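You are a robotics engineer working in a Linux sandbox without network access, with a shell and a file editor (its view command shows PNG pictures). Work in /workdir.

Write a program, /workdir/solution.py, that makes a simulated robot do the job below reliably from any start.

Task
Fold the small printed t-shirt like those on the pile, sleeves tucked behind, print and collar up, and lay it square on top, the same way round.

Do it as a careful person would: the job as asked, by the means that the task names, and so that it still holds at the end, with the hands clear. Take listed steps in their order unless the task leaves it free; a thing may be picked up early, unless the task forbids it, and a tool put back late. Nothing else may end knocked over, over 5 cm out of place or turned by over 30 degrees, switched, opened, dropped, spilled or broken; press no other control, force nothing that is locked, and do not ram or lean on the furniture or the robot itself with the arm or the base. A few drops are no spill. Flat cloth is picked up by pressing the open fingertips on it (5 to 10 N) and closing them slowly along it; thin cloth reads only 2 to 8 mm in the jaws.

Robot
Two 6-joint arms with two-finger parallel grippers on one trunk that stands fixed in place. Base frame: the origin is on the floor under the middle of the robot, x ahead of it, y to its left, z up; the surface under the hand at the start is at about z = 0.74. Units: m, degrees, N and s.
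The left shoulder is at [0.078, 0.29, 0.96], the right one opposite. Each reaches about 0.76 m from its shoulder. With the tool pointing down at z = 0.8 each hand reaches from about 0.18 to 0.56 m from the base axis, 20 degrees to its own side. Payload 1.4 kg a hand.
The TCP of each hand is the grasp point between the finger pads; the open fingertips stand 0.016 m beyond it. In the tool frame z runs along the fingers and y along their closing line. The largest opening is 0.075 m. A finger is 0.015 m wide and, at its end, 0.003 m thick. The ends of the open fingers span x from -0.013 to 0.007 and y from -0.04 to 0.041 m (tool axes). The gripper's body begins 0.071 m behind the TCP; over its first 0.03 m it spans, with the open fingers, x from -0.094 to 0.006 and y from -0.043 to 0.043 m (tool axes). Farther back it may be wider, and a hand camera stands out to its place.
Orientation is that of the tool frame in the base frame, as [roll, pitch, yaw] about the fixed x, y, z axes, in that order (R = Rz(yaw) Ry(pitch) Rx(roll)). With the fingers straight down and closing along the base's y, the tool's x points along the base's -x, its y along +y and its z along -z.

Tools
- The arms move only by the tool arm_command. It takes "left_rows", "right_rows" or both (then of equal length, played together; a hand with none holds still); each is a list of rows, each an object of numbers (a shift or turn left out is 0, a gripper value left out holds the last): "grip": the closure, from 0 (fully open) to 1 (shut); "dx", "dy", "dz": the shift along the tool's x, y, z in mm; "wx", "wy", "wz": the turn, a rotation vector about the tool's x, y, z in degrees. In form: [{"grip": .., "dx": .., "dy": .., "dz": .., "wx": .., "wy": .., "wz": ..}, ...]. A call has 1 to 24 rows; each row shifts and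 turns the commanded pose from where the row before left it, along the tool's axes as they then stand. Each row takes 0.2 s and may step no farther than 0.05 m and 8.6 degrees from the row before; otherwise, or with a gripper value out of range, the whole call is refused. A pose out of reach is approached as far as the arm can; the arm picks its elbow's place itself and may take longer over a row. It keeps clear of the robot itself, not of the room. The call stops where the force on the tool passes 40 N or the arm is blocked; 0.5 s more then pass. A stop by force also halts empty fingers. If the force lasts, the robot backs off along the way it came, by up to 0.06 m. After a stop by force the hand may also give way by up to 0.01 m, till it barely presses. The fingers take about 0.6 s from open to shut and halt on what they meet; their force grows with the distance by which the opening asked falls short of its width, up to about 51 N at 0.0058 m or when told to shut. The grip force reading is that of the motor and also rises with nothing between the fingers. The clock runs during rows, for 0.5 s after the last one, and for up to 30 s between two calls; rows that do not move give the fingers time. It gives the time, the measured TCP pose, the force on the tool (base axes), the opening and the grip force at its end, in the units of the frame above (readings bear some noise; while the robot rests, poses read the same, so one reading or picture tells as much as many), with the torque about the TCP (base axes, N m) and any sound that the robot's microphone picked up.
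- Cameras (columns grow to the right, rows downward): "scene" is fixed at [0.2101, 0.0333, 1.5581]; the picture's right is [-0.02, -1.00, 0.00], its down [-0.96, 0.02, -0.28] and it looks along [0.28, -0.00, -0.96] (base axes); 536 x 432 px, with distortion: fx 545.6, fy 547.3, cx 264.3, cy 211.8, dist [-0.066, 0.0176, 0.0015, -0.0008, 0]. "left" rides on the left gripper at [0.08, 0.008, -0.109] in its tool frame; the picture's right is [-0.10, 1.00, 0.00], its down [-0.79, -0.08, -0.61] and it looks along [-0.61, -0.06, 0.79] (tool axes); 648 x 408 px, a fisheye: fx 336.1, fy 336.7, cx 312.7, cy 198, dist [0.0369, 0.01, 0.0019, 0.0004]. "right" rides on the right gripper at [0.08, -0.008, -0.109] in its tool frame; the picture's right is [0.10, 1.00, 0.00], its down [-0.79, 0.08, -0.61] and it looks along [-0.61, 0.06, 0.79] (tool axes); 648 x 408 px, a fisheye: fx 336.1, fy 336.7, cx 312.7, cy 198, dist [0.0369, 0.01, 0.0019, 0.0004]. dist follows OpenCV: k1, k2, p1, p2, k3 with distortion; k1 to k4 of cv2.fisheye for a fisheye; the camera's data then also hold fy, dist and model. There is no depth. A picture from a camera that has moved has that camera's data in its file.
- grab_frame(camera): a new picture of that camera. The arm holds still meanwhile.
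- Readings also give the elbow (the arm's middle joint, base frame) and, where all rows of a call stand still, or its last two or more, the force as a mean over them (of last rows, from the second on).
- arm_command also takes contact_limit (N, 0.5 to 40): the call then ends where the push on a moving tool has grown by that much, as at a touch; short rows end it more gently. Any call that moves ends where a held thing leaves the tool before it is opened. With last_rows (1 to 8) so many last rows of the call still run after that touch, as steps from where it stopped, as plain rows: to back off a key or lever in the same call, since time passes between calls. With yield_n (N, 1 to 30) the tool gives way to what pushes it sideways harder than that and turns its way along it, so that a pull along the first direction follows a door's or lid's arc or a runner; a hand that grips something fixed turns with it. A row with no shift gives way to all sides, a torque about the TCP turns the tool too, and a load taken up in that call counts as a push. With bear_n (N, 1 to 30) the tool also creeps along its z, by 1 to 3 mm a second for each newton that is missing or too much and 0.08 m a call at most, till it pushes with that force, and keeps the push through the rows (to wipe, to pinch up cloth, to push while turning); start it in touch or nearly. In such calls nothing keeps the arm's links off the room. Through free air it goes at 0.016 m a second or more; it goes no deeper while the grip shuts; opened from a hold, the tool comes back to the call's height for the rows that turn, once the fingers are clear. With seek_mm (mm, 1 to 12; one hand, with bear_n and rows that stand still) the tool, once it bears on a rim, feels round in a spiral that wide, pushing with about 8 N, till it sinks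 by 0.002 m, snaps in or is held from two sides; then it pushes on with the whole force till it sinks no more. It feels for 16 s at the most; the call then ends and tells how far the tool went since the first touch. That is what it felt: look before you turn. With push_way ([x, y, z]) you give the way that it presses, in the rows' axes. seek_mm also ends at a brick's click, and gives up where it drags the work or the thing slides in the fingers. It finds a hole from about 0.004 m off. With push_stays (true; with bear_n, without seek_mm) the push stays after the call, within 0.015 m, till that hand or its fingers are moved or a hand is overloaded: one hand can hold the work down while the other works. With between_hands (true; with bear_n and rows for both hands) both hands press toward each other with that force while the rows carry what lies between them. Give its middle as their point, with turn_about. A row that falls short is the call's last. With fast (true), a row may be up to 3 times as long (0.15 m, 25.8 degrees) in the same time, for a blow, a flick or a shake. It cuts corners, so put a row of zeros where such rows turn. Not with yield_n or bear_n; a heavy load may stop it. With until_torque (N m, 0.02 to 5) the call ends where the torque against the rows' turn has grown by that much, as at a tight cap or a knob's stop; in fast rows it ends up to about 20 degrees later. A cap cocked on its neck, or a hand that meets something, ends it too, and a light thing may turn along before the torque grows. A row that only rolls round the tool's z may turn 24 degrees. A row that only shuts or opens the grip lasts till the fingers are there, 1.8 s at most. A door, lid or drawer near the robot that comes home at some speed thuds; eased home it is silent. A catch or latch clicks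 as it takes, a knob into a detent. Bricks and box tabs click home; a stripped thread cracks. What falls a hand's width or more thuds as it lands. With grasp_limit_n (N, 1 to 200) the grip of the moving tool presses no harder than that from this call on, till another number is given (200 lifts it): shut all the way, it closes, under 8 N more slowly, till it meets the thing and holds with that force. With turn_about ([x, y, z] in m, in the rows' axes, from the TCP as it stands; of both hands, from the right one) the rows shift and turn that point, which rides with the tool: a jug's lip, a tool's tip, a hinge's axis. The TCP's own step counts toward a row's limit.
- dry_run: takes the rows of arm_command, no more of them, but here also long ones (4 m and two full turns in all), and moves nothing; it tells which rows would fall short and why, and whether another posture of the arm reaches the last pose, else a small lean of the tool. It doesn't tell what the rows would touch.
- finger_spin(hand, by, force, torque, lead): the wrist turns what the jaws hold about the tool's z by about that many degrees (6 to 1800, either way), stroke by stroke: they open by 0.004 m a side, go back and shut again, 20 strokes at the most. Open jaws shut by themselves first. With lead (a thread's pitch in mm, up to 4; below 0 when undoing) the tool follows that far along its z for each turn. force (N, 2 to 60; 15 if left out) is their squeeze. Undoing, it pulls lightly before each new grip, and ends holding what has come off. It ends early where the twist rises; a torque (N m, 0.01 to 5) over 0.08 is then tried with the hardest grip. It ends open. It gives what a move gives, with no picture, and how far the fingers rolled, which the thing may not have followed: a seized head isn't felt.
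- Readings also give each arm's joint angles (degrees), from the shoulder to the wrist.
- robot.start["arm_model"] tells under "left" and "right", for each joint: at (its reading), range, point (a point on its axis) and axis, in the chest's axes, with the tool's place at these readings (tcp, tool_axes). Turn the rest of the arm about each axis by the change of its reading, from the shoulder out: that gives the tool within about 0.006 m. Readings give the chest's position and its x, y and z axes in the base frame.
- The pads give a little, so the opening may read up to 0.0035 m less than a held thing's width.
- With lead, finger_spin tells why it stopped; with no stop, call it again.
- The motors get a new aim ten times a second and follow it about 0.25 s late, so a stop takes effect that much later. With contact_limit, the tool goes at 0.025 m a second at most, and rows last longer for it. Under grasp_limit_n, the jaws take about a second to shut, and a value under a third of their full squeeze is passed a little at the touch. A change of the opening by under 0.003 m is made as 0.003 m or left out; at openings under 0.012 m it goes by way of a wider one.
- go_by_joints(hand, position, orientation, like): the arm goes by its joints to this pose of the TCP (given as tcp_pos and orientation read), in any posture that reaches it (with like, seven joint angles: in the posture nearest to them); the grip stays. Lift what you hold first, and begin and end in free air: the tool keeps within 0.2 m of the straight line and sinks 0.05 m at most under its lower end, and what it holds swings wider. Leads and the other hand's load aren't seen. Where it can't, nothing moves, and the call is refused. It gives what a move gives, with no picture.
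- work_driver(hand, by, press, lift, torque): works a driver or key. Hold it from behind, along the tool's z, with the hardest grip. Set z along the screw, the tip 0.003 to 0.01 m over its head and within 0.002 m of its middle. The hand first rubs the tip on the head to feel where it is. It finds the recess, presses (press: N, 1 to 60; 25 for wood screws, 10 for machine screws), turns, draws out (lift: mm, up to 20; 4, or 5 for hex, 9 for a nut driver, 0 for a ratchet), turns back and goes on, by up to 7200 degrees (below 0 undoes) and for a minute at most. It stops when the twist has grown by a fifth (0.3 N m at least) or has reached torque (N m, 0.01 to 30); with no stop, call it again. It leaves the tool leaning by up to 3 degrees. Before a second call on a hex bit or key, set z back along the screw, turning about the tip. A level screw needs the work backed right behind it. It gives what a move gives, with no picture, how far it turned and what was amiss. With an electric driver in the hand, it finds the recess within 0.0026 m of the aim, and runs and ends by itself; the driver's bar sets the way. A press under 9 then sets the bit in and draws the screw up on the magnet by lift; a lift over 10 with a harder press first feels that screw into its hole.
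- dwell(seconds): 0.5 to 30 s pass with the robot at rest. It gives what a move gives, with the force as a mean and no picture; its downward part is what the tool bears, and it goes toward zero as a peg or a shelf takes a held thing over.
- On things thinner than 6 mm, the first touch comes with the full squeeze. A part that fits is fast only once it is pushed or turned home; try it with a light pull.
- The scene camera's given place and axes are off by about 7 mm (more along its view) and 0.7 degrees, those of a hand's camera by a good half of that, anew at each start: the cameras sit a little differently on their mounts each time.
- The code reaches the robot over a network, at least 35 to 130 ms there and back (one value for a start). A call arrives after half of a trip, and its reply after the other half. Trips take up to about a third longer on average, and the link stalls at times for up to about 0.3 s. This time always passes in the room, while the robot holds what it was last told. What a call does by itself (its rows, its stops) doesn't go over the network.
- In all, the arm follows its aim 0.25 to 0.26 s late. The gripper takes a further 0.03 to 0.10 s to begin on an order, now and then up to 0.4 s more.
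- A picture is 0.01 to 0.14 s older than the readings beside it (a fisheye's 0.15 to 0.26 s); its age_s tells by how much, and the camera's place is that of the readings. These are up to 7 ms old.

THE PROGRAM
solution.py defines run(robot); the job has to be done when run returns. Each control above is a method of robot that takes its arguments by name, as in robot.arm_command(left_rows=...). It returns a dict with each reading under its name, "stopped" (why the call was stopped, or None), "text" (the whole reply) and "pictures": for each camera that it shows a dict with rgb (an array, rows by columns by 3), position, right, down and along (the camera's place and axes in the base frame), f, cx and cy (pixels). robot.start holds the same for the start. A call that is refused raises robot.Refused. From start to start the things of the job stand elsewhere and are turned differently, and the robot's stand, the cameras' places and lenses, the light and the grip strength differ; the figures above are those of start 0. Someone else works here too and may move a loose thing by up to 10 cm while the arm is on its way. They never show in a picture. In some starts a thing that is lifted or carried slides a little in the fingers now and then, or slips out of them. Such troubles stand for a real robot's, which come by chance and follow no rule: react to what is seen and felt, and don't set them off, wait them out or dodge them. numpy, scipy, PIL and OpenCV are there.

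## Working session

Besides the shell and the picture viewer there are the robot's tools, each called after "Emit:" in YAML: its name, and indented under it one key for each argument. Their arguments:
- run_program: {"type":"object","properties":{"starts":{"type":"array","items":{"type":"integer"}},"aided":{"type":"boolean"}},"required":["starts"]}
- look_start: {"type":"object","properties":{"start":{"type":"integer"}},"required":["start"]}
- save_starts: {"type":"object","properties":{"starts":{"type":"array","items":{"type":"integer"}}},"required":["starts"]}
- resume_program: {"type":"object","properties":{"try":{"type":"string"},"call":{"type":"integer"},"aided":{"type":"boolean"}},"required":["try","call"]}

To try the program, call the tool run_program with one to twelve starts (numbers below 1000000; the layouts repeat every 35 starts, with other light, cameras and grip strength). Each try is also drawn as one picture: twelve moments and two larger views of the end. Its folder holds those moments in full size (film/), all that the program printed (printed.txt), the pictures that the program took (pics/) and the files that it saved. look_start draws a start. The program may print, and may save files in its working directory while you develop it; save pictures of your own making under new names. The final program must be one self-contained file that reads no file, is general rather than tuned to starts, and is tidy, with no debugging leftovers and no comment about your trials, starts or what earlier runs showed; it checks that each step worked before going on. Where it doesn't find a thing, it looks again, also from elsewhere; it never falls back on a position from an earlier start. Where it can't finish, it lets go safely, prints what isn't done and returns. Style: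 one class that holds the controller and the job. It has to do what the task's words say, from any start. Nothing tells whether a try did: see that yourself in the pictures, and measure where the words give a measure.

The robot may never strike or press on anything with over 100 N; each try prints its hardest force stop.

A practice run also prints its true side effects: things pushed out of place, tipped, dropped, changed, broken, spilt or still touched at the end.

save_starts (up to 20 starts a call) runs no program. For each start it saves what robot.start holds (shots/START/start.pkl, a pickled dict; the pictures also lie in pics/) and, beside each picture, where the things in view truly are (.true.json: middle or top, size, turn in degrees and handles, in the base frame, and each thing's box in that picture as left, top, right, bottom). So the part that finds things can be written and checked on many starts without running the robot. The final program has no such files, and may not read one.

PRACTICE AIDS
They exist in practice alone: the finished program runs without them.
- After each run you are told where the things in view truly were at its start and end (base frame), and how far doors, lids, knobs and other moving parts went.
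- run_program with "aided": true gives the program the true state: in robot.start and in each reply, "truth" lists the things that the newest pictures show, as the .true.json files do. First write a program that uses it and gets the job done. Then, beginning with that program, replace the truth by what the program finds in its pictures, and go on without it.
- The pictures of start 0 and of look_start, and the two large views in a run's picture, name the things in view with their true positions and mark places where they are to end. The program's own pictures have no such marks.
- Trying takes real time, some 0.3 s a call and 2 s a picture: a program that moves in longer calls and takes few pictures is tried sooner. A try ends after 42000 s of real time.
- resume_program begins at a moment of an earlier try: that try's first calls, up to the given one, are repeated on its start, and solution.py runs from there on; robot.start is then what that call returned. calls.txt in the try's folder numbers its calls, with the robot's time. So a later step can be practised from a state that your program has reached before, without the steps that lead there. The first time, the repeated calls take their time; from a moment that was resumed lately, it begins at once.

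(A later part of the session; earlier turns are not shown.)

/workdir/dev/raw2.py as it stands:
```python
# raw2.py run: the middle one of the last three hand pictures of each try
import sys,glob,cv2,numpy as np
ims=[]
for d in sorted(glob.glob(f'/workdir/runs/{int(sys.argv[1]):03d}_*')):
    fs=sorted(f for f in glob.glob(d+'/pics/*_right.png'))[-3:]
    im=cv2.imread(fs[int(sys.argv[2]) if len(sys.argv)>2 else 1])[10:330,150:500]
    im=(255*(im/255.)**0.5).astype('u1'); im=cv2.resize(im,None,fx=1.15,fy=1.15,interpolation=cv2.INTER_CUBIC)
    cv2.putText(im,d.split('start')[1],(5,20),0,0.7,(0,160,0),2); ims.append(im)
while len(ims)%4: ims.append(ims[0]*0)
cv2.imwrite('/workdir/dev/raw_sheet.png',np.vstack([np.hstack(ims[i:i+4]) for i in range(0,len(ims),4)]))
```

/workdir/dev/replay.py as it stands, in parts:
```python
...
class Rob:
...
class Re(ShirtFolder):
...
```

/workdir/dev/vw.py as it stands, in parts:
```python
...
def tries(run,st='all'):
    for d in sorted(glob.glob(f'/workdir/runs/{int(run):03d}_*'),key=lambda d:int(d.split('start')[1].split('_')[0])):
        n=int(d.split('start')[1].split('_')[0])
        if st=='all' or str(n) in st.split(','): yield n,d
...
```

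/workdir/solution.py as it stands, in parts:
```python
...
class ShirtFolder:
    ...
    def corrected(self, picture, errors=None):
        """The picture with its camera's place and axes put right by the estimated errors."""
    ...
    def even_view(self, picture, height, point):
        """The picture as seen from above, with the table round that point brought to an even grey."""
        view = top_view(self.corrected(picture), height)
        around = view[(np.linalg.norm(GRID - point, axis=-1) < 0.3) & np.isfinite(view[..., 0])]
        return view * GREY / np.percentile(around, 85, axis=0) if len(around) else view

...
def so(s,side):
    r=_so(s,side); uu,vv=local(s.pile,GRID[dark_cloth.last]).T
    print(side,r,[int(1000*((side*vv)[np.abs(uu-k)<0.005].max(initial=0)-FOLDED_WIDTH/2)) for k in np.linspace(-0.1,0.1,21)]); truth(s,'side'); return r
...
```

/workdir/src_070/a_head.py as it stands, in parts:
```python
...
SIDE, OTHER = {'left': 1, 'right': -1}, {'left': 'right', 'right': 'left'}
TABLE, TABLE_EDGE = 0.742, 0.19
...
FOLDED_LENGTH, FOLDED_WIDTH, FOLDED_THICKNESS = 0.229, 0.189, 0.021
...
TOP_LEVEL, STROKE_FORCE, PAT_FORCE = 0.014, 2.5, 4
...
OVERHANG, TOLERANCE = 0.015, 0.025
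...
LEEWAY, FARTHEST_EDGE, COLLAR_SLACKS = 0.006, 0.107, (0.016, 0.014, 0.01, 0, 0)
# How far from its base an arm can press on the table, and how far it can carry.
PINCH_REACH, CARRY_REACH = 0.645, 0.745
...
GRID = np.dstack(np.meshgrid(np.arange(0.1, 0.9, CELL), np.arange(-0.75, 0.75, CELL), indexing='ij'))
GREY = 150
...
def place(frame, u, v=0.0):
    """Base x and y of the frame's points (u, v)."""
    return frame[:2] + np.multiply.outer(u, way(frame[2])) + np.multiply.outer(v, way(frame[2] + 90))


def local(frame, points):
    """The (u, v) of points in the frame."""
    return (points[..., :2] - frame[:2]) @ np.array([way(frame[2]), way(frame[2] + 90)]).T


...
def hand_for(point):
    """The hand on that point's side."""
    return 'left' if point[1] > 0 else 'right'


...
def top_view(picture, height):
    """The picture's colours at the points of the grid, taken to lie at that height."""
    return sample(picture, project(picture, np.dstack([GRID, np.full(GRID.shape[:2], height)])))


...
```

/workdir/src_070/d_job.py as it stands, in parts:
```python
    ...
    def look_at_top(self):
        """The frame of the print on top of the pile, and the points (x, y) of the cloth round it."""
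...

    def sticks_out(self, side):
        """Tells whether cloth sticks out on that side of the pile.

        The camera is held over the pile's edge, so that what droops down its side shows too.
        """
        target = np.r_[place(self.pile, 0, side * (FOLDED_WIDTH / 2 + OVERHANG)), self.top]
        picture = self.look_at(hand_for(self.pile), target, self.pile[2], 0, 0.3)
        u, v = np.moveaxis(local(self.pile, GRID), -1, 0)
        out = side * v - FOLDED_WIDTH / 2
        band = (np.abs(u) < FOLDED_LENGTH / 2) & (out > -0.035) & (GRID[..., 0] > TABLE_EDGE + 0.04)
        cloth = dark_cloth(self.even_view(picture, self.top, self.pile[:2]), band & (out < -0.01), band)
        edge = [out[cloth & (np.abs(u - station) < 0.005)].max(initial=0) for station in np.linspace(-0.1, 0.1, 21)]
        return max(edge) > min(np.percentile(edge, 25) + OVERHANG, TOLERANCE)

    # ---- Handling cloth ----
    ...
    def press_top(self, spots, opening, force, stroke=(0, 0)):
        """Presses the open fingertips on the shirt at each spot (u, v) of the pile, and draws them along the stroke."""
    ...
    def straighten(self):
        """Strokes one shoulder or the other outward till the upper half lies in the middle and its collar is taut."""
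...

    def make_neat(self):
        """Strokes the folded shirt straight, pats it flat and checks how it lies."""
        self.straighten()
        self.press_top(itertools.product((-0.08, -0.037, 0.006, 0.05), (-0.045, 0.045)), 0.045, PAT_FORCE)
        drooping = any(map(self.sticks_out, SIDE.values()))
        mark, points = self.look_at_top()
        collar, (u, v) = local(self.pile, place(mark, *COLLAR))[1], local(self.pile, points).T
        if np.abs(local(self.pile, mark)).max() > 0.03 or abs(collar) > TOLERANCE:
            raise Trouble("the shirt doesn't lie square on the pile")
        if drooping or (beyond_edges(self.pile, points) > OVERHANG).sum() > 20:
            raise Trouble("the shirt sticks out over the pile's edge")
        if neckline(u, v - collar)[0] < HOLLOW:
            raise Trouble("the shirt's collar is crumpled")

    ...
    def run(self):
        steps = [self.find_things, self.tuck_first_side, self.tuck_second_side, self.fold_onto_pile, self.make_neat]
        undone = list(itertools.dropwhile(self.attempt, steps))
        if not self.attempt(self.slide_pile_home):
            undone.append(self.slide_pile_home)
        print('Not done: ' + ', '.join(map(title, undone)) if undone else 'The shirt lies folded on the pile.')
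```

View /workdir/dev/sheet.png

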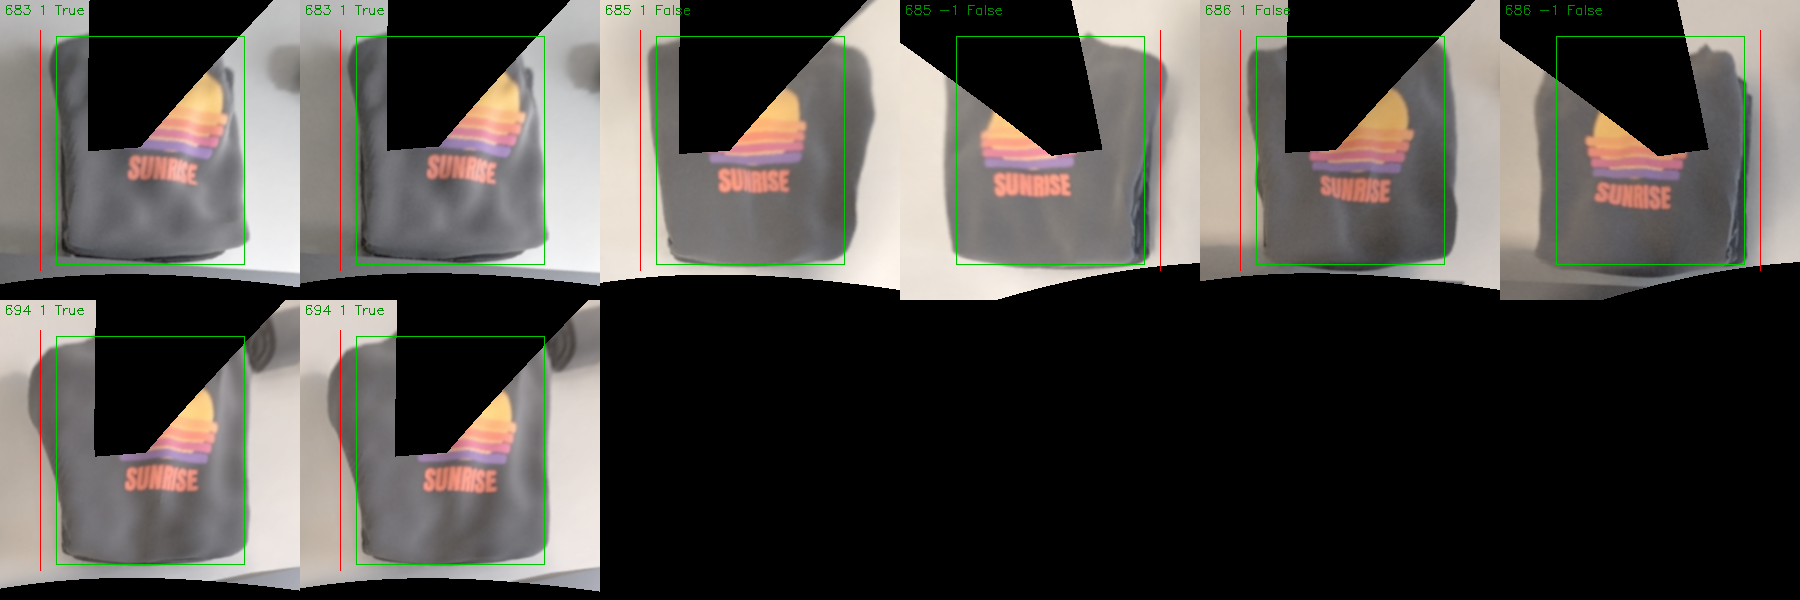

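```bash
cd /workdir; python3 - <<'EOF'
def sub(path, old, new):
    s = open(path).read()
    assert s.count(old) == 1, (path, old, s.count(old))
    open(path, 'w').write(s.replace(old, new))

sub('src/d_job.py',
'''    def sticks_out(self, side):
        """Tells whether cloth sticks out on that side of the pile.

        The camera is held over the pile's edge, so that what droops down its side shows too.
        """
        target = np.r_[place(self.pile, 0, side * (FOLDED_WIDTH / 2 + OVERHANG)), self.top]
        picture = self.look_at(hand_for(self.pile), target, self.pile[2], 0, 0.3)
        u, v = np.moveaxis(local(self.pile, GRID), -1, 0)
        out = side * v - FOLDED_WIDTH / 2
        band = (np.abs(u) < FOLDED_LENGTH / 2) & (out > -0.035) & (GRID[..., 0] > TABLE_EDGE + 0.04)
        cloth = dark_cloth(self.even_view(picture, self.top, self.pile[:2]), band & (out < -0.01), band)
        edge = [out[cloth & (np.abs(u - station) < 0.005)].max(initial=0) for station in np.linspace(-0.1, 0.1, 21)]
        return max(edge) > min(np.percentile(edge, 25) + OVERHANG, TOLERANCE)
''',
'''    def overhang(self, side):
        """That side of the pile, where (u) cloth sticks out on it and how far; None if none does.

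        The camera is held over the pile's edge, so that what droops down its side shows too.
        """
        target = np.r_[place(self.pile, 0, side * (FOLDED_WIDTH / 2 + OVERHANG)), self.top]
        view = top_view(self.corrected(self.look_at(hand_for(self.pile), target, self.pile[2], 0, 0.3)), self.top)
        u, v = np.moveaxis(local(self.pile, GRID), -1, 0)
        out, stations = side * v - FOLDED_WIDTH / 2, np.linspace(-0.1, 0.1, 21)
        band = (np.abs(u) < FOLDED_LENGTH / 2) & (out > -0.035) & (GRID[..., 0] > TABLE_EDGE + 0.04)
        # The view is evened by the table next to the pile, which may lie in its shadow.
        view *= GREY / np.nanpercentile(view[band & (np.abs(out - 0.045) < 0.01)], 70, axis=0)
        cloth = dark_cloth(view, band & (out < -0.01), band)
        edge = [out[cloth & (np.abs(u - station) < 0.005)].max(initial=0) for station in stations]
        in_line = max(edge) < min(np.percentile(edge, 25) + OVERHANG, TOLERANCE)
        return None if in_line else (side, stations[np.argmax(edge)], max(edge))
''')
sub('src/d_job.py',
'''    def make_neat(self):
        """Strokes the folded shirt straight, pats it flat and checks how it lies."""
        self.straighten()
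        self.press_top(itertools.product((-0.08, -0.037, 0.006, 0.05), (-0.045, 0.045)), 0.045, PAT_FORCE)
        drooping = any(map(self.sticks_out, SIDE.values()))
        mark, points = self.look_at_top()
''',
'''    def flatten(self):
        """Strokes the folded shirt straight and pats it flat. Gives the overhangs that are left."""
        self.straighten()
        self.press_top(itertools.product((-0.08, -0.037, 0.006, 0.05), (-0.045, 0.045)), 0.045, PAT_FORCE)
        return list(filter(None, map(self.overhang, SIDE.values())))

    def make_neat(self):
        """Flattens the folded shirt, draws in what sticks out, and checks how it lies."""
        overhangs = self.flatten()
        if overhangs:
            for side, u, out in overhangs:
                spot = (np.clip(u, -RIM[0], RIM[0]), side * RIM[1])
                self.press_top([spot], 0.02, STROKE_FORCE, (0, -side * np.interp(out, *DRAWS)))
            overhangs = self.flatten()
        mark, points = self.look_at_top()
''')
sub('src/d_job.py', "        if drooping or (beyond_edges", "        if overhangs or (beyond_edges")
sub('src/a_head.py',
'''# How far from its base an arm can press''',
'''# How far out (u, v) a stroke may begin that draws an overhang in, a small and a large one, and the strokes for these.
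RIM, DRAWS = (0.055, 0.072), ((0.015, 0.03), (0.039, 0.054))
# How far from its base an arm can press''')
EOF
dev/build.sh final; python3 -m py_compile solution.py && awk 'length>120' solution.py | wc -l; python3 -m pyflakes solution.py 2>/dev/null
cat > dev/rp7.py <<'EOF'
# rp7.py runs: the side check on the recorded side views, old and new evening
import os
exec(open('/workdir/dev/replay.py').read().split("if __name__")[0])
del Re.straighten
_dc=dark_cloth
def dark_cloth(view,core,allowed):
    c=_dc(view,core,allowed); dark_cloth.last=c; return c
def one(a):
    n,d=a; r=Rob(n,d); c=r.c=Re(r); log=[]; so=c.overhang; L=[]; la=c.look_at; P=[]
    def look_at(*a):
        p=la(*a); P.append(p); return p
    def st(side):
        res=so(side); uu,vv=local(c.pile,GRID[dark_cloth.last]).T
        prof=[int(1000*((side*vv)[np.abs(uu-k)<0.005].max(initial=0)-FOLDED_WIDTH/2)) for k in np.linspace(-0.1,0.1,21)]
        log.append(f'{n} side {side} {res and np.round(res,3)} {prof}')
        if side<0 or n in (683,694,702): raise Done
        return res
    c.look_at,c.overhang=look_at,st
    try: c.run()
    except Done: pass
    except Exception as e: log.append(f'{n} {e!r}')
    return log
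if __name__=='__main__':
    import multiprocessing as mp
    with mp.Pool(2) as p:
        for log in p.imap(one,[t for run in sys.argv[1].split(',') for t in tries(run)]): print('\n'.join(log),flush=True)
EOF
time timeout 500 python3 dev/rp7.py 68,70
```

```text
0
683 side 1 None [-94, -94, -94, -94, -94, -9, -4, -4, -3, -3, -4, -5, -4, -3, -1, 0, 2, 4, 5, 5, 2]
684 side 1 None [-10, -6, -7, -8, -7, -7, -7, -8, -6, -6, -6, -6, -5, -4, -3, -2, -2, -2, -2, -2, -3]
684 side -1 None [2, 2, 1, 1, 1, 2, 2, 3, 3, 4, 5, 5, 6, 6, 9, 12, 11, 7, 4, -4, -21]
685 side 1 None [-13, -12, -10, -10, -7, -7, -6, -4, -3, -1, 1, 1, 4, 4, 5, 5, 5, 6, 6, 7, 7]
685 side -1 None [4, 6, 6, 7, 7, 6, 7, 11, 12, 14, 14, 15, 17, 16, 14, 17, 19, 21, 20, 16, 3]
686 side 1 None [-94, -94, -94, -94, -8, -4, -1, -1, -1, -2, -1, 0, 3, 5, 7, 6, 8, 7, 7, 6, 4]
686 side -1 None [-94, -94, -94, 0, 1, 1, 2, 2, 3, 3, 2, -5, 5, 5, 6, 6, 2, -10, -11, -13, -19]
687 side 1 None [-12, -11, -12, -12, -7, -4, -4, -5, 0, 4, 6, 9, 8, 8, 5, 0, 0, 1, 1, 0, -1]
687 side -1 None [0, 0, 0, 1, 2, 2, 1, 2, 4, 5, 8, 6, 7, 7, 6, 5, 3, 0, -2, -2, -5]
688 side 1 None [-13, -12, -11, -9, -9, -9, -9, -9, -8, -5, -4, -2, -1, 0, 0, 1, 2, 2, 2, 3, 2]
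688 side -1 None [-14, 2, 3, 2, 2, 4, 4, 4, 5, 7, 7, 7, 0, 1, 2, 4, 5, 6, 7, 8, 8]
689 side 1 None [-94, -94, -12, -9, -6, -4, -3, -2, -4, -2, 2, 4, 9, 12, 10, 10, 10, 9, 6, 0, -24]
689 side -1 None [-94, -94, -94, -16, 2, 4, 5, 4, 5, 5, 6, 7, 6, 7, 8, 8, 7, 2, -4, -13, -17]
690 side 1 None [-14, -14, -12, -10, -10, -10, -10, -7, -7, -5, -3, -3, -3, -3, -1, 0, 0, -2, -4, -6, -8]
690 side -1 None [3, 3, 3, 3, 3, -6, -6, -4, -3, -3, -3, -3, -1, -1, -1, -1, -2, 0, 1, 1, -2]
691 side 1 None [-94, -94, -94, -94, -9, -8, -6, -6, -4, -2, 0, 1, 4, 8, 10, 12, 12, 12, 11, 9, 3]
691 side -1 None [-94, -94, -94, -94, 2, 1, 1, 3, 3, 5, 5, 5, 6, 6, 6, 6, 2, 0, -7, -10, -94]
692 side 1 None [-8, -8, -9, -8, -8, -8, -8, -7, -7, -4, -3, 0, 3, 4, 6, 7, 8, 12, 11, 5, -5]
692 side -1 None [3, 2, 3, 3, 2, 3, 4, 2, 5, 5, 6, 7, 8, 8, 6, 3, 4, 1, 1, 0, -2]
693 side 1 None [-94, -94, -94, -94, -94, -8, -7, -7, -7, -7, -6, -7, -6, -7, -6, -7, -8, -7, -6, -7, -7]
693 side -1 None [-94, -94, -94, -7, -5, -6, -6, 2, 2, -6, -6, -5, -3, -2, -3, -2, -3, -4, -7, -6, -7]
694 side 1 [1.    0.05  0.027] [-7, -5, -5, -5, -5, -4, -1, 0, 4, 6, 10, 14, 18, 25, 27, 27, 26, 26, 23, 19, 9]
695 side 1 None [-6, -6, -6, -6, -6, -5, -5, -4, -3, -2, -2, -1, 0, 2, 3, 3, 2, 2, 0, 0, 0]
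695 side -1 None [0, 1, 1, 1, 0, 2, 1, 0, 4, 6, 10, 11, 8, 7, 7, 7, 6, 5, 3, -4, -25]
696 side 1 None [-10, -10, -10, -10, -10, -8, -8, -8, -8, -8, -8, -8, -8, -6, -2, -2, 0, 0, 3, 3, 0]
696 side -1 None [1, 1, 1, 1, 0, 3, 3, 3, 3, 5, 5, 5, 3, -4, -4, -4, -4, -2, -2, -6, -24]
697 side 1 None [-94, -94, -94, -94, -9, -8, -7, -6, -4, -3, 0, 2, 3, 4, 6, 7, 8, 10, 11, 10, 9]
697 side -1 None [-94, -94, 0, 2, 1, 2, 3, 3, 4, 0, 6, 6, 5, 6, 7, 8, 0, 0, -1, -2, -24]
698 side 1 None [-15, -13, -14, -13, -13, -12, -10, -9, -7, -2, 2, 4, 7, 7, 10, 10, 9, 5, 0, -7, -18]
698 side -1 None [-94, 4, 5, 5, 6, 6, 7, 7, 8, 9, 9, 10, 10, 10, 11, 12, 12, 13, 13, 12, 10]
699 side 1 None [-94, -94, -94, -11, -8, -7, -6, -3, -2, 0, 3, 5, 7, 9, 10, 12, 10, 5, 2, -2, -16]
699 side -1 None [-94, 2, 3, 3, 2, 3, 2, 3, 5, 4, 5, 6, 7, 7, 7, 7, 5, 0, -5, -4, -11]
700 side 1 None [-11, -11, -10, -10, -10, -9, -9, -5, -4, -2, -2, -2, -2, -2, -2, -5, -6, -5, -4, -5, -7]
700 side -1 None [0, 0, -1, 0, 0, -1, -3, 0, 2, 0, 4, 4, 2, 0, 0, 2, -1, -2, -2, -5, -12]
701 side 1 None [-94, -11, -7, -7, -7, -7, -6, -6, -6, -6, -6, -6, -7, -7, -5, -5, -5, -6, -6, -6, -6]
701 side -1 None [-94, 2, 2, 2, -5, -5, 3, 3, -4, 3, 5, 6, 6, 2, 0, 0, 1, 1, 1, 0, -2]
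702 side 1 [1.    0.06  0.025] [-9, -8, -8, -9, -8, -8, -7, -6, -2, 0, 4, 7, 12, 16, 19, 22, 24, 24, 21, 0, -94]
703 side 1 None [-7, -7, -7, -6, -6, -8, -6, -5, -5, -7, -7, -6, -6, -6, -5, -3, -1, 2, 5, 5, -18]
703 side -1 None [3, 2, 2, 2, 1, 3, 3, 3, 4, 4, 6, 6, 5, 7, 7, 6, 4, 0, -1, -2, -4]
704 side 1 None [-6, -5, -5, -5, -5, -4, -4, -4, -4, -4, -4, -4, -4, -4, -1, 0, 0, 1, 2, 3, 1]
704 side -1 None [1, 0, 1, 1, 1, 1, 2, 1, 2, 3, 4, 4, 4, 5, 6, 6, 4, 0, -2, -3, -3]
705 side 1 None [-8, -7, -7, -7, -7, -7, -6, -6, -6, -6, -6, -6, -6, -7, -7, -6, -6, -4, -3, -3, -4]
705 side -1 None [4, 3, 4, 3, 3, 3, 4, 4, 4, 5, 6, 6, 6, 6, 7, 7, 3, -9, -8, -7, -20]
706 side 1 None [-94, -94, -15, -12, -12, -12, -11, -10, -10, -10, -9, -9, -8, -6, -5, -5, -4, -3, -2, -3, -5]
706 side -1 None [2, 3, 3, 2, 2, 0, -5, 4, 0, -1, 0, 0, 2, 3, 3, 2, 1, 0, 0, -12, -94]
real	1m14.803s
user	2m19.848s
sys	0m4.479s
```

```bash
cd /workdir; python3 - <<'EOF'
p='src/a_head.py'; s=open(p).read()
old="# How far out (u, v) a stroke may begin that draws an overhang in, a small and a large one, and the strokes for these.\n"
new="# How far out (u, v) a stroke may begin that draws cloth in; a small and a large overhang, and the strokes for them.\n"
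assert old in s; open(p,'w').write(s.replace(old,new))
EOF
dev/build.sh final; python3 -m py_compile solution.py && awk 'length>120' solution.py | wc -l; cp solution.py solution_075.py; rm -rf src_075; cp -r src src_075; diff solution_070.py solution.py
```

```text
0
81a82,83
> # How far out (u, v) a stroke may begin that draws cloth in; a small and a large overhang, and the strokes for them.
> RIM, DRAWS = (0.055, 0.072), ((0.015, 0.03), (0.039, 0.054))
748,749c750,751
<     def sticks_out(self, side):
<         """Tells whether cloth sticks out on that side of the pile.
---
>     def overhang(self, side):
>         """That side of the pile, where (u) cloth sticks out on it and how far; None if none does.
754c756
<         picture = self.look_at(hand_for(self.pile), target, self.pile[2], 0, 0.3)
---
>         view = top_view(self.corrected(self.look_at(hand_for(self.pile), target, self.pile[2], 0, 0.3)), self.top)
756c758
<         out = side * v - FOLDED_WIDTH / 2
---
>         out, stations = side * v - FOLDED_WIDTH / 2, np.linspace(-0.1, 0.1, 21)
758,760c760,765
<         cloth = dark_cloth(self.even_view(picture, self.top, self.pile[:2]), band & (out < -0.01), band)
<         edge = [out[cloth & (np.abs(u - station) < 0.005)].max(initial=0) for station in np.linspace(-0.1, 0.1, 21)]
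<         return max(edge) > min(np.percentile(edge, 25) + OVERHANG, TOLERANCE)
---
>         # The view is evened by the table next to the pile, which may lie in its shadow.
>         view *= GREY / np.nanpercentile(view[band & (np.abs(out - 0.045) < 0.01)], 70, axis=0)
>         cloth = dark_cloth(view, band & (out < -0.01), band)
>         edge = [out[cloth & (np.abs(u - station) < 0.005)].max(initial=0) for station in stations]
>         in_line = max(edge) < min(np.percentile(edge, 25) + OVERHANG, TOLERANCE)
>         return None if in_line else (side, stations[np.argmax(edge)], max(edge))
1045,1046c1050,1051
<     def make_neat(self):
<         """Strokes the folded shirt straight, pats it flat and checks how it lies."""
---
>     def flatten(self):
>         """Strokes the folded shirt straight and pats it flat. Gives the overhangs that are left."""
1049c1054,1063
<         drooping = any(map(self.sticks_out, SIDE.values()))
---
>         return list(filter(None, map(self.overhang, SIDE.values())))
> 
>     def make_neat(self):
>         """Flattens the folded shirt, draws in what sticks out, and checks how it lies."""
>         overhangs = self.flatten()
>         if overhangs:
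>             for side, u, out in overhangs:
>                 spot = (np.clip(u, -RIM[0], RIM[0]), side * RIM[1])
>                 self.press_top([spot], 0.02, STROKE_FORCE, (0, -side * np.interp(out, *DRAWS)))
>             overhangs = self.flatten()
1054c1068
<         if drooping or (beyond_edges(self.pile, points) > OVERHANG).sum() > 20:
---
>         if overhangs or (beyond_edges(self.pile, points) > OVERHANG).sum() > 20:
```

Emit:
run_program:
  starts: [714,715,716,717,718,719,720,721,722,723,724,725]

```text
start 714: the program ran to its end; ended at 312 s after 165 calls; force stops 0; side effects: none; picture: runs/075_start714/film.png
truly, at the start (base frame, m): small printed t-shirt middle [0.53, -0.073, 0.742], its own corners (two of the hem, then the upper outer ends) [[0.309, 0.107, 0.742], [0.289, -0.226, 0.742], [0.63, -0.332, 0.743], [0.659, 0.172, 0.743]], the middle of its top edge [0.733, -0.085, 0.742], 100% lying open; folded printed t-shirt middle [0.423, -0.48, 0.792], turned -86.0 degrees; folded printed t-shirt middle [0.43, -0.483, 0.771], turned -85.0 degrees; folded printed t-shirt middle [0.435, -0.478, 0.75], turned -87.0 degrees
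truly, at the end (base frame, m): small printed t-shirt middle [0.421, -0.483, 0.816], its own corners (two of the hem, then the upper outer ends) [[0.48, -0.441, 0.811], [0.502, -0.508, 0.811], [0.481, -0.469, 0.807], [0.465, -0.481, 0.819]], the middle of its top edge [0.541, -0.473, 0.804], 29% lying open; folded printed t-shirt middle [0.425, -0.48, 0.792], turned -85.0 degrees; folded printed t-shirt middle [0.432, -0.477, 0.771], turned -85.0 degrees; folded printed t-shirt middle [0.435, -0.476, 0.75], turned -85.0 degrees; banded t-shirt roll middle [0.472, -0.698, 0.76], turned -89.0 degrees
truly, parts that move: brown carton left bottom flap turns from 90 (shut) to 0 (open) degrees: 0 at the start, 0 to 0 on the way, 0 at the end; brown carton left wall turns from 90 (shut) to 0 (open) degrees: 2 at the start, 2 to 2 on the way, 2 at the end; brown carton front bottom flap turns from 90 (shut) to 0 (open) degrees: 0 at the start, 0 to 0 on the way, 0 at the end; brown carton left top flap turns from 90 (shut) to 0 (open) degrees: 0 at the start, 0 to 0 on the way, 0 at the end; brown carton front top flap turns from 90 (shut) to 0 (open) degrees: 0 at the start, 0 to 0 on the way, 0 at the end
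The shirt lies folded on the pile.

start 715: the program ran to its end; ended at 226 s after 115 calls; force stops 0; side effects: none; picture: runs/075_start715/film.png
truly, at the start (base frame, m): small printed t-shirt middle [0.479, 0.006, 0.742], its own corners (two of the hem, then the upper outer ends) [[0.255, 0.182, 0.742], [0.241, -0.151, 0.742], [0.583, -0.251, 0.743], [0.604, 0.253, 0.743]], the middle of its top edge [0.682, -0.003, 0.742], 100% lying open; folded printed t-shirt middle [0.308, -0.38, 0.792], turned -95.0 degrees; folded printed t-shirt middle [0.311, -0.391, 0.771], turned -94.0 degrees; folded printed t-shirt middle [0.317, -0.387, 0.75], turned -97.0 degrees
truly, at the end (base frame, m): small printed t-shirt middle [0.294, -0.387, 0.816], its own corners (two of the hem, then the upper outer ends) [[0.365, -0.386, 0.811], [0.38, -0.459, 0.811], [0.323, -0.407, 0.829], [0.35, -0.39, 0.812]], the middle of its top edge [0.402, -0.397, 0.804], 27% lying open; folded printed t-shirt middle [0.308, -0.38, 0.792], turned -95.0 degrees; folded printed t-shirt middle [0.311, -0.391, 0.771], turned -94.0 degrees; folded printed t-shirt middle [0.317, -0.387, 0.75], turned -97.0 degrees; banded t-shirt roll middle [0.422, -0.598, 0.76], turned -89.0 degrees
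truly, parts that move: brown carton left bottom flap turns from 90 (shut) to 0 (open) degrees: 0 at the start, 0 to 0 on the way, 0 at the end; brown carton front bottom flap turns from 90 (shut) to 0 (open) degrees: 0 at the start, 0 to 0 on the way, 0 at the end; brown carton left wall turns from 90 (shut) to 0 (open) degrees: 2 at the start, 2 to 2 on the way, 2 at the end
The shirt lies folded on the pile.

start 716: the program ran to its end; ended at 282 s after 148 calls; force stops 0; side effects: none; picture: runs/075_start716/film.png
truly, at the start (base frame, m): small printed t-shirt middle [0.503, 0.041, 0.742], its own corners (two of the hem, then the upper outer ends) [[0.263, 0.196, 0.742], [0.28, -0.137, 0.742], [0.63, -0.205, 0.743], [0.605, 0.299, 0.743]], the middle of its top edge [0.706, 0.052, 0.742], 100% lying open; folded printed t-shirt middle [0.351, -0.365, 0.792], turned -99.0 degrees; folded printed t-shirt middle [0.353, -0.378, 0.771], turned -98.0 degrees; folded printed t-shirt middle [0.359, -0.374, 0.75], turned -101.0 degrees
truly, at the end (base frame, m): small printed t-shirt middle [0.343, -0.366, 0.816], its own corners (two of the hem, then the upper outer ends) [[0.416, -0.36, 0.804], [0.415, -0.438, 0.811], [0.382, -0.401, 0.809], [0.39, -0.36, 0.822]], the middle of its top edge [0.455, -0.381, 0.804], 26% lying open; folded printed t-shirt middle [0.355, -0.363, 0.792], turned -102.0 degrees; folded printed t-shirt middle [0.356, -0.374, 0.771], turned -99.0 degrees; folded printed t-shirt middle [0.361, -0.375, 0.75], turned -100.0 degrees; banded t-shirt roll middle [0.422, -0.598, 0.76], turned -89.0 degrees
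truly, parts that move: brown carton left bottom flap turns from 90 (shut) to 0 (open) degrees: 0 at the start, 0 to 0 on the way, 0 at the end; brown carton front bottom flap turns from 90 (shut) to 0 (open) degrees: 0 at the start, 0 to 0 on the way, 0 at the end; brown carton left wall turns from 90 (shut) to 0 (open) degrees: 2 at the start, 2 to 2 on the way, 2 at the end; brown carton left top flap turns from 90 (shut) to 0 (open) degrees: 0 at the start, 0 to 0 on the way, 0 at the end; brown carton front top flap turns from 90 (shut) to 0 (open) degrees: 0 at the start, 0 to 0 on the way, 0 at the end
The shirt lies folded on the pile.

start 717: the program ran to its end; ended at 231 s after 120 calls; force stops 0; side effects: none; picture: runs/075_start717/film.png
truly, at the start (base frame, m): small printed t-shirt middle [0.477, 0.105, 0.742], its own corners (two of the hem, then the upper outer ends) [[0.253, 0.281, 0.742], [0.239, -0.051, 0.742], [0.579, -0.152, 0.743], [0.603, 0.352, 0.743]], the middle of its top edge [0.68, 0.096, 0.742], 100% lying open; folded printed t-shirt middle [0.415, -0.333, 0.792], turned -85.0 degrees; folded printed t-shirt middle [0.421, -0.336, 0.771], turned -84.0 degrees; folded printed t-shirt middle [0.427, -0.331, 0.75], turned -87.0 degrees
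truly, at the end (base frame, m): small printed t-shirt middle [0.401, -0.335, 0.815], its own corners (two of the hem, then the upper outer ends) [[0.481, -0.299, 0.808], [0.502, -0.383, 0.809], [0.428, -0.343, 0.821], [0.443, -0.309, 0.811]], the middle of its top edge [0.515, -0.32, 0.804], 27% lying open; folded printed t-shirt middle [0.415, -0.333, 0.792], turned -85.0 degrees; folded printed t-shirt middle [0.421, -0.336, 0.771], turned -84.0 degrees; folded printed t-shirt middle [0.427, -0.331, 0.75], turned -87.0 degrees; banded t-shirt roll middle [0.472, -0.548, 0.76], turned -89.0 degrees; brown carton left bottom flap middle [0.48, -0.73, 0.748], turned to 0.0 degrees (shut 90.0, open 0.0)
truly, parts that move: brown carton left bottom flap turns from 90 (shut) to 0 (open) degrees: 0 at the start, 0 to 0 on the way, 0 at the end; brown carton left wall turns from 90 (shut) to 0 (open) degrees: 2 at the start, 2 to 2 on the way, 2 at the end; brown carton front bottom flap turns from 90 (shut) to 0 (open) degrees: 0 at the start, 0 to 0 on the way, 0 at the end; brown carton left top flap turns from 90 (shut) to 0 (open) degrees: 0 at the start, 0 to 0 on the way, 0 at the end; brown carton front top flap turns from 90 (shut) to 0 (open) degrees: 0 at the start, 0 to 0 on the way, 0 at the end
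The shirt lies folded on the pile.

start 718: the program ran to its end; ended at 204 s after 115 calls; force stops 0; side effects: none; picture: runs/075_start718/film.png
truly, at the start (base frame, m): small printed t-shirt middle [0.43, 0.074, 0.742], its own corners (two of the hem, then the upper outer ends) [[0.222, 0.269, 0.742], [0.179, -0.061, 0.742], [0.511, -0.191, 0.743], [0.576, 0.31, 0.743]], the middle of its top edge [0.631, 0.048, 0.742], 100% lying open; folded printed t-shirt middle [0.288, -0.271, 0.792], turned -87.0 degrees; folded printed t-shirt middle [0.294, -0.275, 0.771], turned -86.0 degrees; folded printed t-shirt middle [0.299, -0.27, 0.75], turned -88.0 degrees
truly, at the end (base frame, m): small printed t-shirt middle [0.284, -0.269, 0.816], its own corners (two of the hem, then the upper outer ends) [[0.355, -0.236, 0.804], [0.383, -0.303, 0.808], [0.313, -0.258, 0.809], [0.368, -0.304, 0.819]], the middle of its top edge [0.401, -0.273, 0.804], 28% lying open; folded printed t-shirt middle [0.288, -0.271, 0.792], turned -87.0 degrees; folded printed t-shirt middle [0.294, -0.275, 0.771], turned -86.0 degrees; folded printed t-shirt middle [0.299, -0.27, 0.75], turned -88.0 degrees; banded t-shirt roll middle [0.422, -0.548, 0.76], turned -89.0 degrees; brown carton left bottom flap middle [0.43, -0.73, 0.748], turned to 0.0 degrees (shut 90.0, open 0.0)
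truly, parts that move: brown carton left bottom flap turns from 90 (shut) to 0 (open) degrees: 0 at the start, 0 to 0 on the way, 0 at the end
The shirt lies folded on the pile.

start 719: the program ran to its end; ended at 305 s after 159 calls; force stops 0; side effects: none; picture: runs/075_start719/film.png
truly, at the start (base frame, m): small printed t-shirt middle [0.522, -0.001, 0.742], its own corners (two of the hem, then the upper outer ends) [[0.3, 0.178, 0.742], [0.282, -0.155, 0.742], [0.623, -0.26, 0.743], [0.651, 0.244, 0.743]], the middle of its top edge [0.725, -0.013, 0.742], 100% lying open; folded printed t-shirt middle [0.371, -0.412, 0.792], turned -107.0 degrees; folded printed t-shirt middle [0.371, -0.423, 0.771], turned -106.0 degrees; folded printed t-shirt middle [0.378, -0.417, 0.75], turned -108.0 degrees
truly, at the end (base frame, m): small printed t-shirt middle [0.37, -0.411, 0.816], its own corners (two of the hem, then the upper outer ends) [[0.446, -0.399, 0.807], [0.443, -0.475, 0.81], [0.391, -0.407, 0.809], [0.414, -0.426, 0.803]], the middle of its top edge [0.482, -0.459, 0.803], 29% lying open; folded printed t-shirt middle [0.374, -0.416, 0.792], turned -108.0 degrees; folded printed t-shirt middle [0.376, -0.419, 0.771], turned -108.0 degrees; folded printed t-shirt middle [0.379, -0.419, 0.75], turned -108.0 degrees; banded t-shirt roll middle [0.472, -0.648, 0.76], turned -89.0 degrees
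truly, parts that move: brown carton left bottom flap turns from 90 (shut) to 0 (open) degrees: 0 at the start, 0 to 0 on the way, 0 at the end; brown carton front bottom flap turns from 90 (shut) to 0 (open) degrees: 0 at the start, 0 to 0 on the way, 0 at the end; brown carton left wall turns from 90 (shut) to 0 (open) degrees: 2 at the start, 2 to 2 on the way, 2 at the end; brown carton left top flap turns from 90 (shut) to 0 (open) degrees: 0 at the start, 0 to 0 on the way, 0 at the end
The shirt lies folded on the pile.

start 720: the program ran to its end; ended at 345 s after 181 calls; force stops 0; side effects: none; picture: runs/075_start720/film.png
truly, at the start (base frame, m): small printed t-shirt middle [0.506, -0.032, 0.742], its own corners (two of the hem, then the upper outer ends) [[0.286, 0.149, 0.742], [0.264, -0.183, 0.742], [0.604, -0.292, 0.743], [0.637, 0.212, 0.743]], the middle of its top edge [0.709, -0.046, 0.742], 100% lying open; folded printed t-shirt middle [0.437, -0.429, 0.792], turned -94.0 degrees; folded printed t-shirt middle [0.44, -0.438, 0.771], turned -93.0 degrees; folded printed t-shirt middle [0.446, -0.434, 0.75], turned -95.0 degrees
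truly, at the end (base frame, m): small printed t-shirt middle [0.442, -0.434, 0.816], its own corners (two of the hem, then the upper outer ends) [[0.507, -0.433, 0.807], [0.519, -0.463, 0.806], [0.492, -0.431, 0.811], [0.444, -0.441, 0.826]], the middle of its top edge [0.561, -0.429, 0.792], 27% lying open; folded printed t-shirt middle [0.44, -0.43, 0.792], turned -93.0 degrees; folded printed t-shirt middle [0.444, -0.433, 0.771], turned -93.0 degrees; folded printed t-shirt middle [0.447, -0.433, 0.75], turned -93.0 degrees; banded t-shirt roll middle [0.472, -0.648, 0.76], turned -89.0 degrees
truly, parts that move: brown carton left bottom flap turns from 90 (shut) to 0 (open) degrees: 0 at the start, 0 to 0 on the way, 0 at the end; brown carton left wall turns from 90 (shut) to 0 (open) degrees: 2 at the start, 2 to 2 on the way, 2 at the end; brown carton front bottom flap turns from 90 (shut) to 0 (open) degrees: 0 at the start, 0 to 0 on the way, 0 at the end; brown carton left top flap turns from 90 (shut) to 0 (open) degrees: 0 at the start, 0 to 0 on the way, 0 at the end; brown carton front top flap turns from 90 (shut) to 0 (open) degrees: 0 at the start, 0 to 0 on the way, 0 at the end
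The shirt lies folded on the pile.

start 721: the program ran to its end; ended at 212 s after 115 calls; force stops 0; side effects: none; picture: runs/075_start721/film.png
truly, at the start (base frame, m): small printed t-shirt middle [0.477, -0.022, 0.742], its own corners (two of the hem, then the upper outer ends) [[0.268, 0.172, 0.742], [0.227, -0.158, 0.742], [0.558, -0.285, 0.743], [0.622, 0.214, 0.743]], the middle of its top edge [0.678, -0.047, 0.742], 100% lying open; folded printed t-shirt middle [0.297, -0.36, 0.792], turned -88.0 degrees; folded printed t-shirt middle [0.304, -0.365, 0.771], turned -87.0 degrees; folded printed t-shirt middle [0.307, -0.361, 0.75], turned -90.0 degrees
truly, at the end (base frame, m): small printed t-shirt middle [0.285, -0.358, 0.815], its own corners (two of the hem, then the upper outer ends) [[0.368, -0.328, 0.809], [0.37, -0.415, 0.81], [0.316, -0.353, 0.808], [0.372, -0.375, 0.807]], the middle of its top edge [0.396, -0.359, 0.804], 27% lying open; folded printed t-shirt middle [0.297, -0.36, 0.792], turned -88.0 degrees; folded printed t-shirt middle [0.303, -0.365, 0.771], turned -87.0 degrees; folded printed t-shirt middle [0.307, -0.361, 0.75], turned -90.0 degrees; banded t-shirt roll middle [0.422, -0.648, 0.76], turned -89.0 degrees
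The shirt lies folded on the pile.

start 722: the program ran to its end; ended at 328 s after 173 calls; force stops 0; side effects: none; picture: runs/075_start722/film.png
truly, at the start (base frame, m): small printed t-shirt middle [0.535, 0.067, 0.742], its own corners (two of the hem, then the upper outer ends) [[0.305, 0.235, 0.742], [0.302, -0.098, 0.742], [0.648, -0.186, 0.743], [0.652, 0.318, 0.743]], the middle of its top edge [0.738, 0.066, 0.742], 100% lying open; folded printed t-shirt middle [0.472, -0.33, 0.792], turned -94.0 degrees; folded printed t-shirt middle [0.475, -0.339, 0.771], turned -93.0 degrees; folded printed t-shirt middle [0.48, -0.336, 0.75], turned -96.0 degrees
truly, at the end (base frame, m): small printed t-shirt middle [0.45, -0.328, 0.816], its own corners (two of the hem, then the upper outer ends) [[0.528, -0.302, 0.804], [0.507, -0.415, 0.808], [0.456, -0.352, 0.815], [0.489, -0.325, 0.81]], the middle of its top edge [0.558, -0.318, 0.805], 26% lying open; folded printed t-shirt middle [0.463, -0.332, 0.792], turned -97.0 degrees; folded printed t-shirt middle [0.464, -0.338, 0.771], turned -97.0 degrees; folded printed t-shirt middle [0.469, -0.338, 0.75], turned -96.0 degrees; banded t-shirt roll middle [0.472, -0.548, 0.76], turned -89.0 degrees
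truly, parts that move: brown carton left bottom flap turns from 90 (shut) to 0 (open) degrees: 0 at the start, 0 to 0 on the way, 0 at the end; brown carton left wall turns from 90 (shut) to 0 (open) degrees: 2 at the start, 2 to 2 on the way, 2 at the end; brown carton front bottom flap turns from 90 (shut) to 0 (open) degrees: 0 at the start, 0 to 0 on the way, 0 at the end; brown carton left top flap turns from 90 (shut) to 0 (open) degrees: 0 at the start, 0 to 0 on the way, 0 at the end; brown carton front top flap turns from 90 (shut) to 0 (open) degrees: 0 at the start, 0 to 0 on the way, 0 at the end
The shirt lies folded on the pile.

start 723: the program ran to its end; ended at 279 s after 142 calls; force stops 0; side effects: none; picture: runs/075_start723/film.png
truly, at the start (base frame, m): small printed t-shirt middle [0.451, -0.035, 0.742], its own corners (two of the hem, then the upper outer ends) [[0.23, 0.145, 0.742], [0.21, -0.187, 0.742], [0.55, -0.294, 0.743], [0.581, 0.209, 0.743]], the middle of its top edge [0.654, -0.048, 0.742], 100% lying open; folded printed t-shirt middle [0.327, -0.398, 0.792], turned -98.0 degrees; folded printed t-shirt middle [0.33, -0.41, 0.771], turned -97.0 degrees; folded printed t-shirt middle [0.336, -0.407, 0.75], turned -99.0 degrees
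truly, at the end (base frame, m): small printed t-shirt middle [0.323, -0.392, 0.816], its own corners (two of the hem, then the upper outer ends) [[0.423, -0.303, 0.814], [0.398, -0.407, 0.811], [0.385, -0.387, 0.809], [0.339, -0.385, 0.823]], the middle of its top edge [0.433, -0.407, 0.804], 29% lying open; folded printed t-shirt middle [0.331, -0.395, 0.792], turned -99.0 degrees; folded printed t-shirt middle [0.334, -0.406, 0.771], turned -98.0 degrees; folded printed t-shirt middle [0.338, -0.409, 0.75], turned -98.0 degrees; banded t-shirt roll middle [0.422, -0.648, 0.76], turned -89.0 degrees
truly, parts that move: brown carton left bottom flap turns from 90 (shut) to 0 (open) degrees: 0 at the start, 0 to 0 on the way, 0 at the end; brown carton front bottom flap turns from 90 (shut) to 0 (open) degrees: 0 at the start, 0 to 0 on the way, 0 at the end; brown carton left wall turns from 90 (shut) to 0 (open) degrees: 2 at the start, 2 to 2 on the way, 2 at the end; brown carton left top flap turns from 90 (shut) to 0 (open) degrees: 0 at the start, 0 to 0 on the way, 0 at the end
The shirt lies folded on the pile.

start 724: the program ran to its end; ended at 246 s after 138 calls; force stops 0; side effects: none; picture: runs/075_start724/film.png
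truly, at the start (base frame, m): small printed t-shirt middle [0.476, 0.038, 0.742], its own corners (two of the hem, then the upper outer ends) [[0.267, 0.233, 0.742], [0.226, -0.098, 0.742], [0.558, -0.226, 0.743], [0.621, 0.274, 0.742]], the middle of its top edge [0.677, 0.013, 0.742], 100% lying open; folded printed t-shirt middle [0.302, -0.376, 0.792], turned -95.0 degrees; folded printed t-shirt middle [0.304, -0.387, 0.771], turned -94.0 degrees; folded printed t-shirt middle [0.31, -0.383, 0.75], turned -97.0 degrees
truly, at the end (base frame, m): small printed t-shirt middle [0.288, -0.375, 0.815], its own corners (two of the hem, then the upper outer ends) [[0.367, -0.364, 0.811], [0.362, -0.409, 0.811], [0.306, -0.394, 0.818], [0.349, -0.38, 0.812]], the middle of its top edge [0.404, -0.392, 0.804], 29% lying open; folded printed t-shirt middle [0.301, -0.376, 0.792], turned -95.0 degrees; folded printed t-shirt middle [0.304, -0.387, 0.771], turned -94.0 degrees; folded printed t-shirt middle [0.31, -0.383, 0.75], turned -97.0 degrees; banded t-shirt roll middle [0.422, -0.598, 0.76], turned -89.0 degrees
truly, parts that move: brown carton left bottom flap turns from 90 (shut) to 0 (open) degrees: 0 at the start, 0 to 0 on the way, 0 at the end; brown carton front bottom flap turns from 90 (shut) to 0 (open) degrees: 0 at the start, 0 to 0 on the way, 0 at the end; brown carton left wall turns from 90 (shut) to 0 (open) degrees: 2 at the start, 2 to 2 on the way, 2 at the end; brown carton left top flap turns from 90 (shut) to 0 (open) degrees: 0 at the start, 0 to 0 on the way, 0 at the end; brown carton front top flap turns from 90 (shut) to 0 (open) degrees: 0 at the start, 0 to 0 on the way, 0 at the end
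The shirt lies folded on the pile.

start 725: the program ran to its end; ended at 288 s after 149 calls; force stops 0; side effects: none; picture: runs/075_start725/film.png
truly, at the start (base frame, m): small printed t-shirt middle [0.533, -0.033, 0.742], its own corners (two of the hem, then the upper outer ends) [[0.304, 0.136, 0.742], [0.3, -0.197, 0.742], [0.644, -0.287, 0.743], [0.651, 0.218, 0.743]], the middle of its top edge [0.736, -0.036, 0.742], 100% lying open; folded printed t-shirt middle [0.362, -0.406, 0.792], turned -92.0 degrees; folded printed t-shirt middle [0.366, -0.414, 0.771], turned -91.0 degrees; folded printed t-shirt middle [0.371, -0.41, 0.75], turned -94.0 degrees
truly, at the end (base frame, m): small printed t-shirt middle [0.354, -0.402, 0.816], its own corners (two of the hem, then the upper outer ends) [[0.44, -0.365, 0.807], [0.441, -0.428, 0.808], [0.424, -0.383, 0.815], [0.381, -0.407, 0.817]], the middle of its top edge [0.461, -0.392, 0.804], 26% lying open; folded printed t-shirt middle [0.365, -0.403, 0.792], turned -94.0 degrees; folded printed t-shirt middle [0.367, -0.41, 0.771], turned -92.0 degrees; folded printed t-shirt middle [0.372, -0.412, 0.75], turned -93.0 degrees; banded t-shirt roll middle [0.472, -0.648, 0.76], turned -89.0 degrees
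truly, parts that move: brown carton left bottom flap turns from 90 (shut) to 0 (open) degrees: 0 at the start, 0 to 0 on the way, 0 at the end; brown carton front bottom flap turns from 90 (shut) to 0 (open) degrees: 0 at the start, 0 to 0 on the way, 0 at the end; brown carton left wall turns from 90 (shut) to 0 (open) degrees: 2 at the start, 2 to 2 on the way, 2 at the end; brown carton left top flap turns from 90 (shut) to 0 (open) degrees: 0 at the start, 0 to 0 on the way, 0 at the end
The shirt lies folded on the pile.
```

Emit:
save_starts:
  starts: [714,715,716,717,718,719,720,721,722,723,724,725]

```text
shots/714: start.pkl, pics/000_scene.true.json, pics/000_right.true.json, pics/000_left.true.json
shots/715: start.pkl, pics/000_scene.true.json, pics/000_right.true.json, pics/000_left.true.json
shots/716: start.pkl, pics/000_scene.true.json, pics/000_right.true.json, pics/000_left.true.json
shots/717: start.pkl, pics/000_scene.true.json, pics/000_right.true.json, pics/000_left.true.json
shots/718: start.pkl, pics/000_scene.true.json, pics/000_right.true.json, pics/000_left.true.json
shots/719: start.pkl, pics/000_scene.true.json, pics/000_right.true.json, pics/000_left.true.json
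shots/720: start.pkl, pics/000_scene.true.json, pics/000_right.true.json, pics/000_left.true.json
shots/721: start.pkl, pics/000_scene.true.json, pics/000_right.true.json, pics/000_left.true.json
shots/722: start.pkl, pics/000_scene.true.json, pics/000_right.true.json, pics/000_left.true.json
shots/723: start.pkl, pics/000_scene.true.json, pics/000_right.true.json, pics/000_left.true.json
shots/724: start.pkl, pics/000_scene.true.json, pics/000_right.true.json, pics/000_left.true.json
shots/725: start.pkl, pics/000_scene.true.json, pics/000_right.true.json, pics/000_left.true.json
```

```bash
cd /workdir; cmp solution.py solution_075.py && echo same; grep -q '^75 ' dev/ends.txt || cat >> dev/ends.txt <<'EOF'
75 714 0.423 -0.48 -86  0.425 -0.48 -85  0.421 -0.483 0.816  0.541 -0.473 0.804
75 715 0.308 -0.38 -95  0.308 -0.38 -95  0.294 -0.387 0.816  0.402 -0.397 0.804
75 716 0.351 -0.365 -99  0.355 -0.363 -102  0.343 -0.366 0.816  0.455 -0.381 0.804
75 717 0.415 -0.333 -85  0.415 -0.333 -85  0.401 -0.335 0.815  0.515 -0.32 0.804
75 718 0.288 -0.271 -87  0.288 -0.271 -87  0.284 -0.269 0.816  0.401 -0.273 0.804
75 719 0.371 -0.412 -107  0.374 -0.416 -108  0.37 -0.411 0.816  0.482 -0.459 0.803
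75 720 0.437 -0.429 -94  0.44 -0.43 -93  0.442 -0.434 0.816  0.561 -0.429 0.792
75 721 0.297 -0.36 -88  0.297 -0.36 -88  0.285 -0.358 0.815  0.396 -0.359 0.804
75 722 0.472 -0.33 -94  0.463 -0.332 -97  0.45 -0.328 0.816  0.558 -0.318 0.805
75 723 0.327 -0.398 -98  0.331 -0.395 -99  0.323 -0.392 0.816  0.433 -0.407 0.804
75 724 0.302 -0.376 -95  0.301 -0.376 -95  0.288 -0.375 0.815  0.404 -0.392 0.804
75 725 0.362 -0.406 -92  0.365 -0.403 -94  0.354 -0.402 0.816  0.461 -0.392 0.804
EOF
timeout 400 python3 dev/fin2.py 75 2>&1 | tail -14; cp dev/sheet.png dev/top75.png; timeout 60 python3 dev/raw2.py 75 1
```

```text
same
714 [True, True, True] u -111..114 v -104..89 size 226 x 194 widths [174. 175. 177. 183. 186.] true middle [-4. -3.] neck [116.  -3.] pile moved 2
715 [True, True, True] u -119..104 v -98..95 size 224 x 194 widths [167. 173. 176. 185. 190.] true middle [-13.  -8.] neck [95. -9.] pile moved 0
716 [True, True, True] u -114..105 v -95..85 size 220 x 181 widths [166. 166. 171. 173. 176.] true middle [-11.  -5.] neck [102.   3.] pile moved 4
717 [True, True, True] u -117..105 v -107..91 size 223 x 199 widths [168. 173. 182. 186. 182.] true middle [-14.  -1.] neck [101.   4.] pile moved 0
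718 [True, True, True] u -148..114 v -93..97 size 263 x 191 widths [181. 169. 173. 179. 185.] true middle [-4.  2.] neck [113.  -8.] pile moved 0
719 [True, True, True] u -114..114 v -92..98 size 229 x 191 widths [167. 177. 183. 188. 191.] true middle [-5.  4.] neck [116.  -8.] pile moved 5
720 [True, True, True] u -107..111 v -90..86 size 219 x 177 widths [162. 171. 172. 173. 174.] true middle [ 2. -4.] neck [121.   7.] pile moved 3
721 [True, True, True] u -125..105 v -89..98 size 231 x 188 widths [176. 174. 179. 184. 179.] true middle [-12.   2.] neck [99. -2.] pile moved 0
722 [True, True, True] u -115..97 v -93..92 size 213 x 186 widths [178. 173. 178. 185. 171.] true middle [-13.   2.] neck [93. 25.] pile moved 9
723 [True, True, True] u -113..105 v -94..105 size 219 x 200 widths [171. 176. 180. 188. 198.] true middle [-8.  2.] neck [103.   4.] pile moved 5
724 [True, True, True] u -117..112 v -90..108 size 230 x 199 widths [173. 178. 183. 178. 190.] true middle [-13.  -0.] neck [104.  -7.] pile moved 1
725 [True, True, True] u -113..109 v -91..87 size 223 x 179 widths [168. 175. 177. 177. 176.] true middle [-11.   0.] neck [95. 18.] pile moved 4
```

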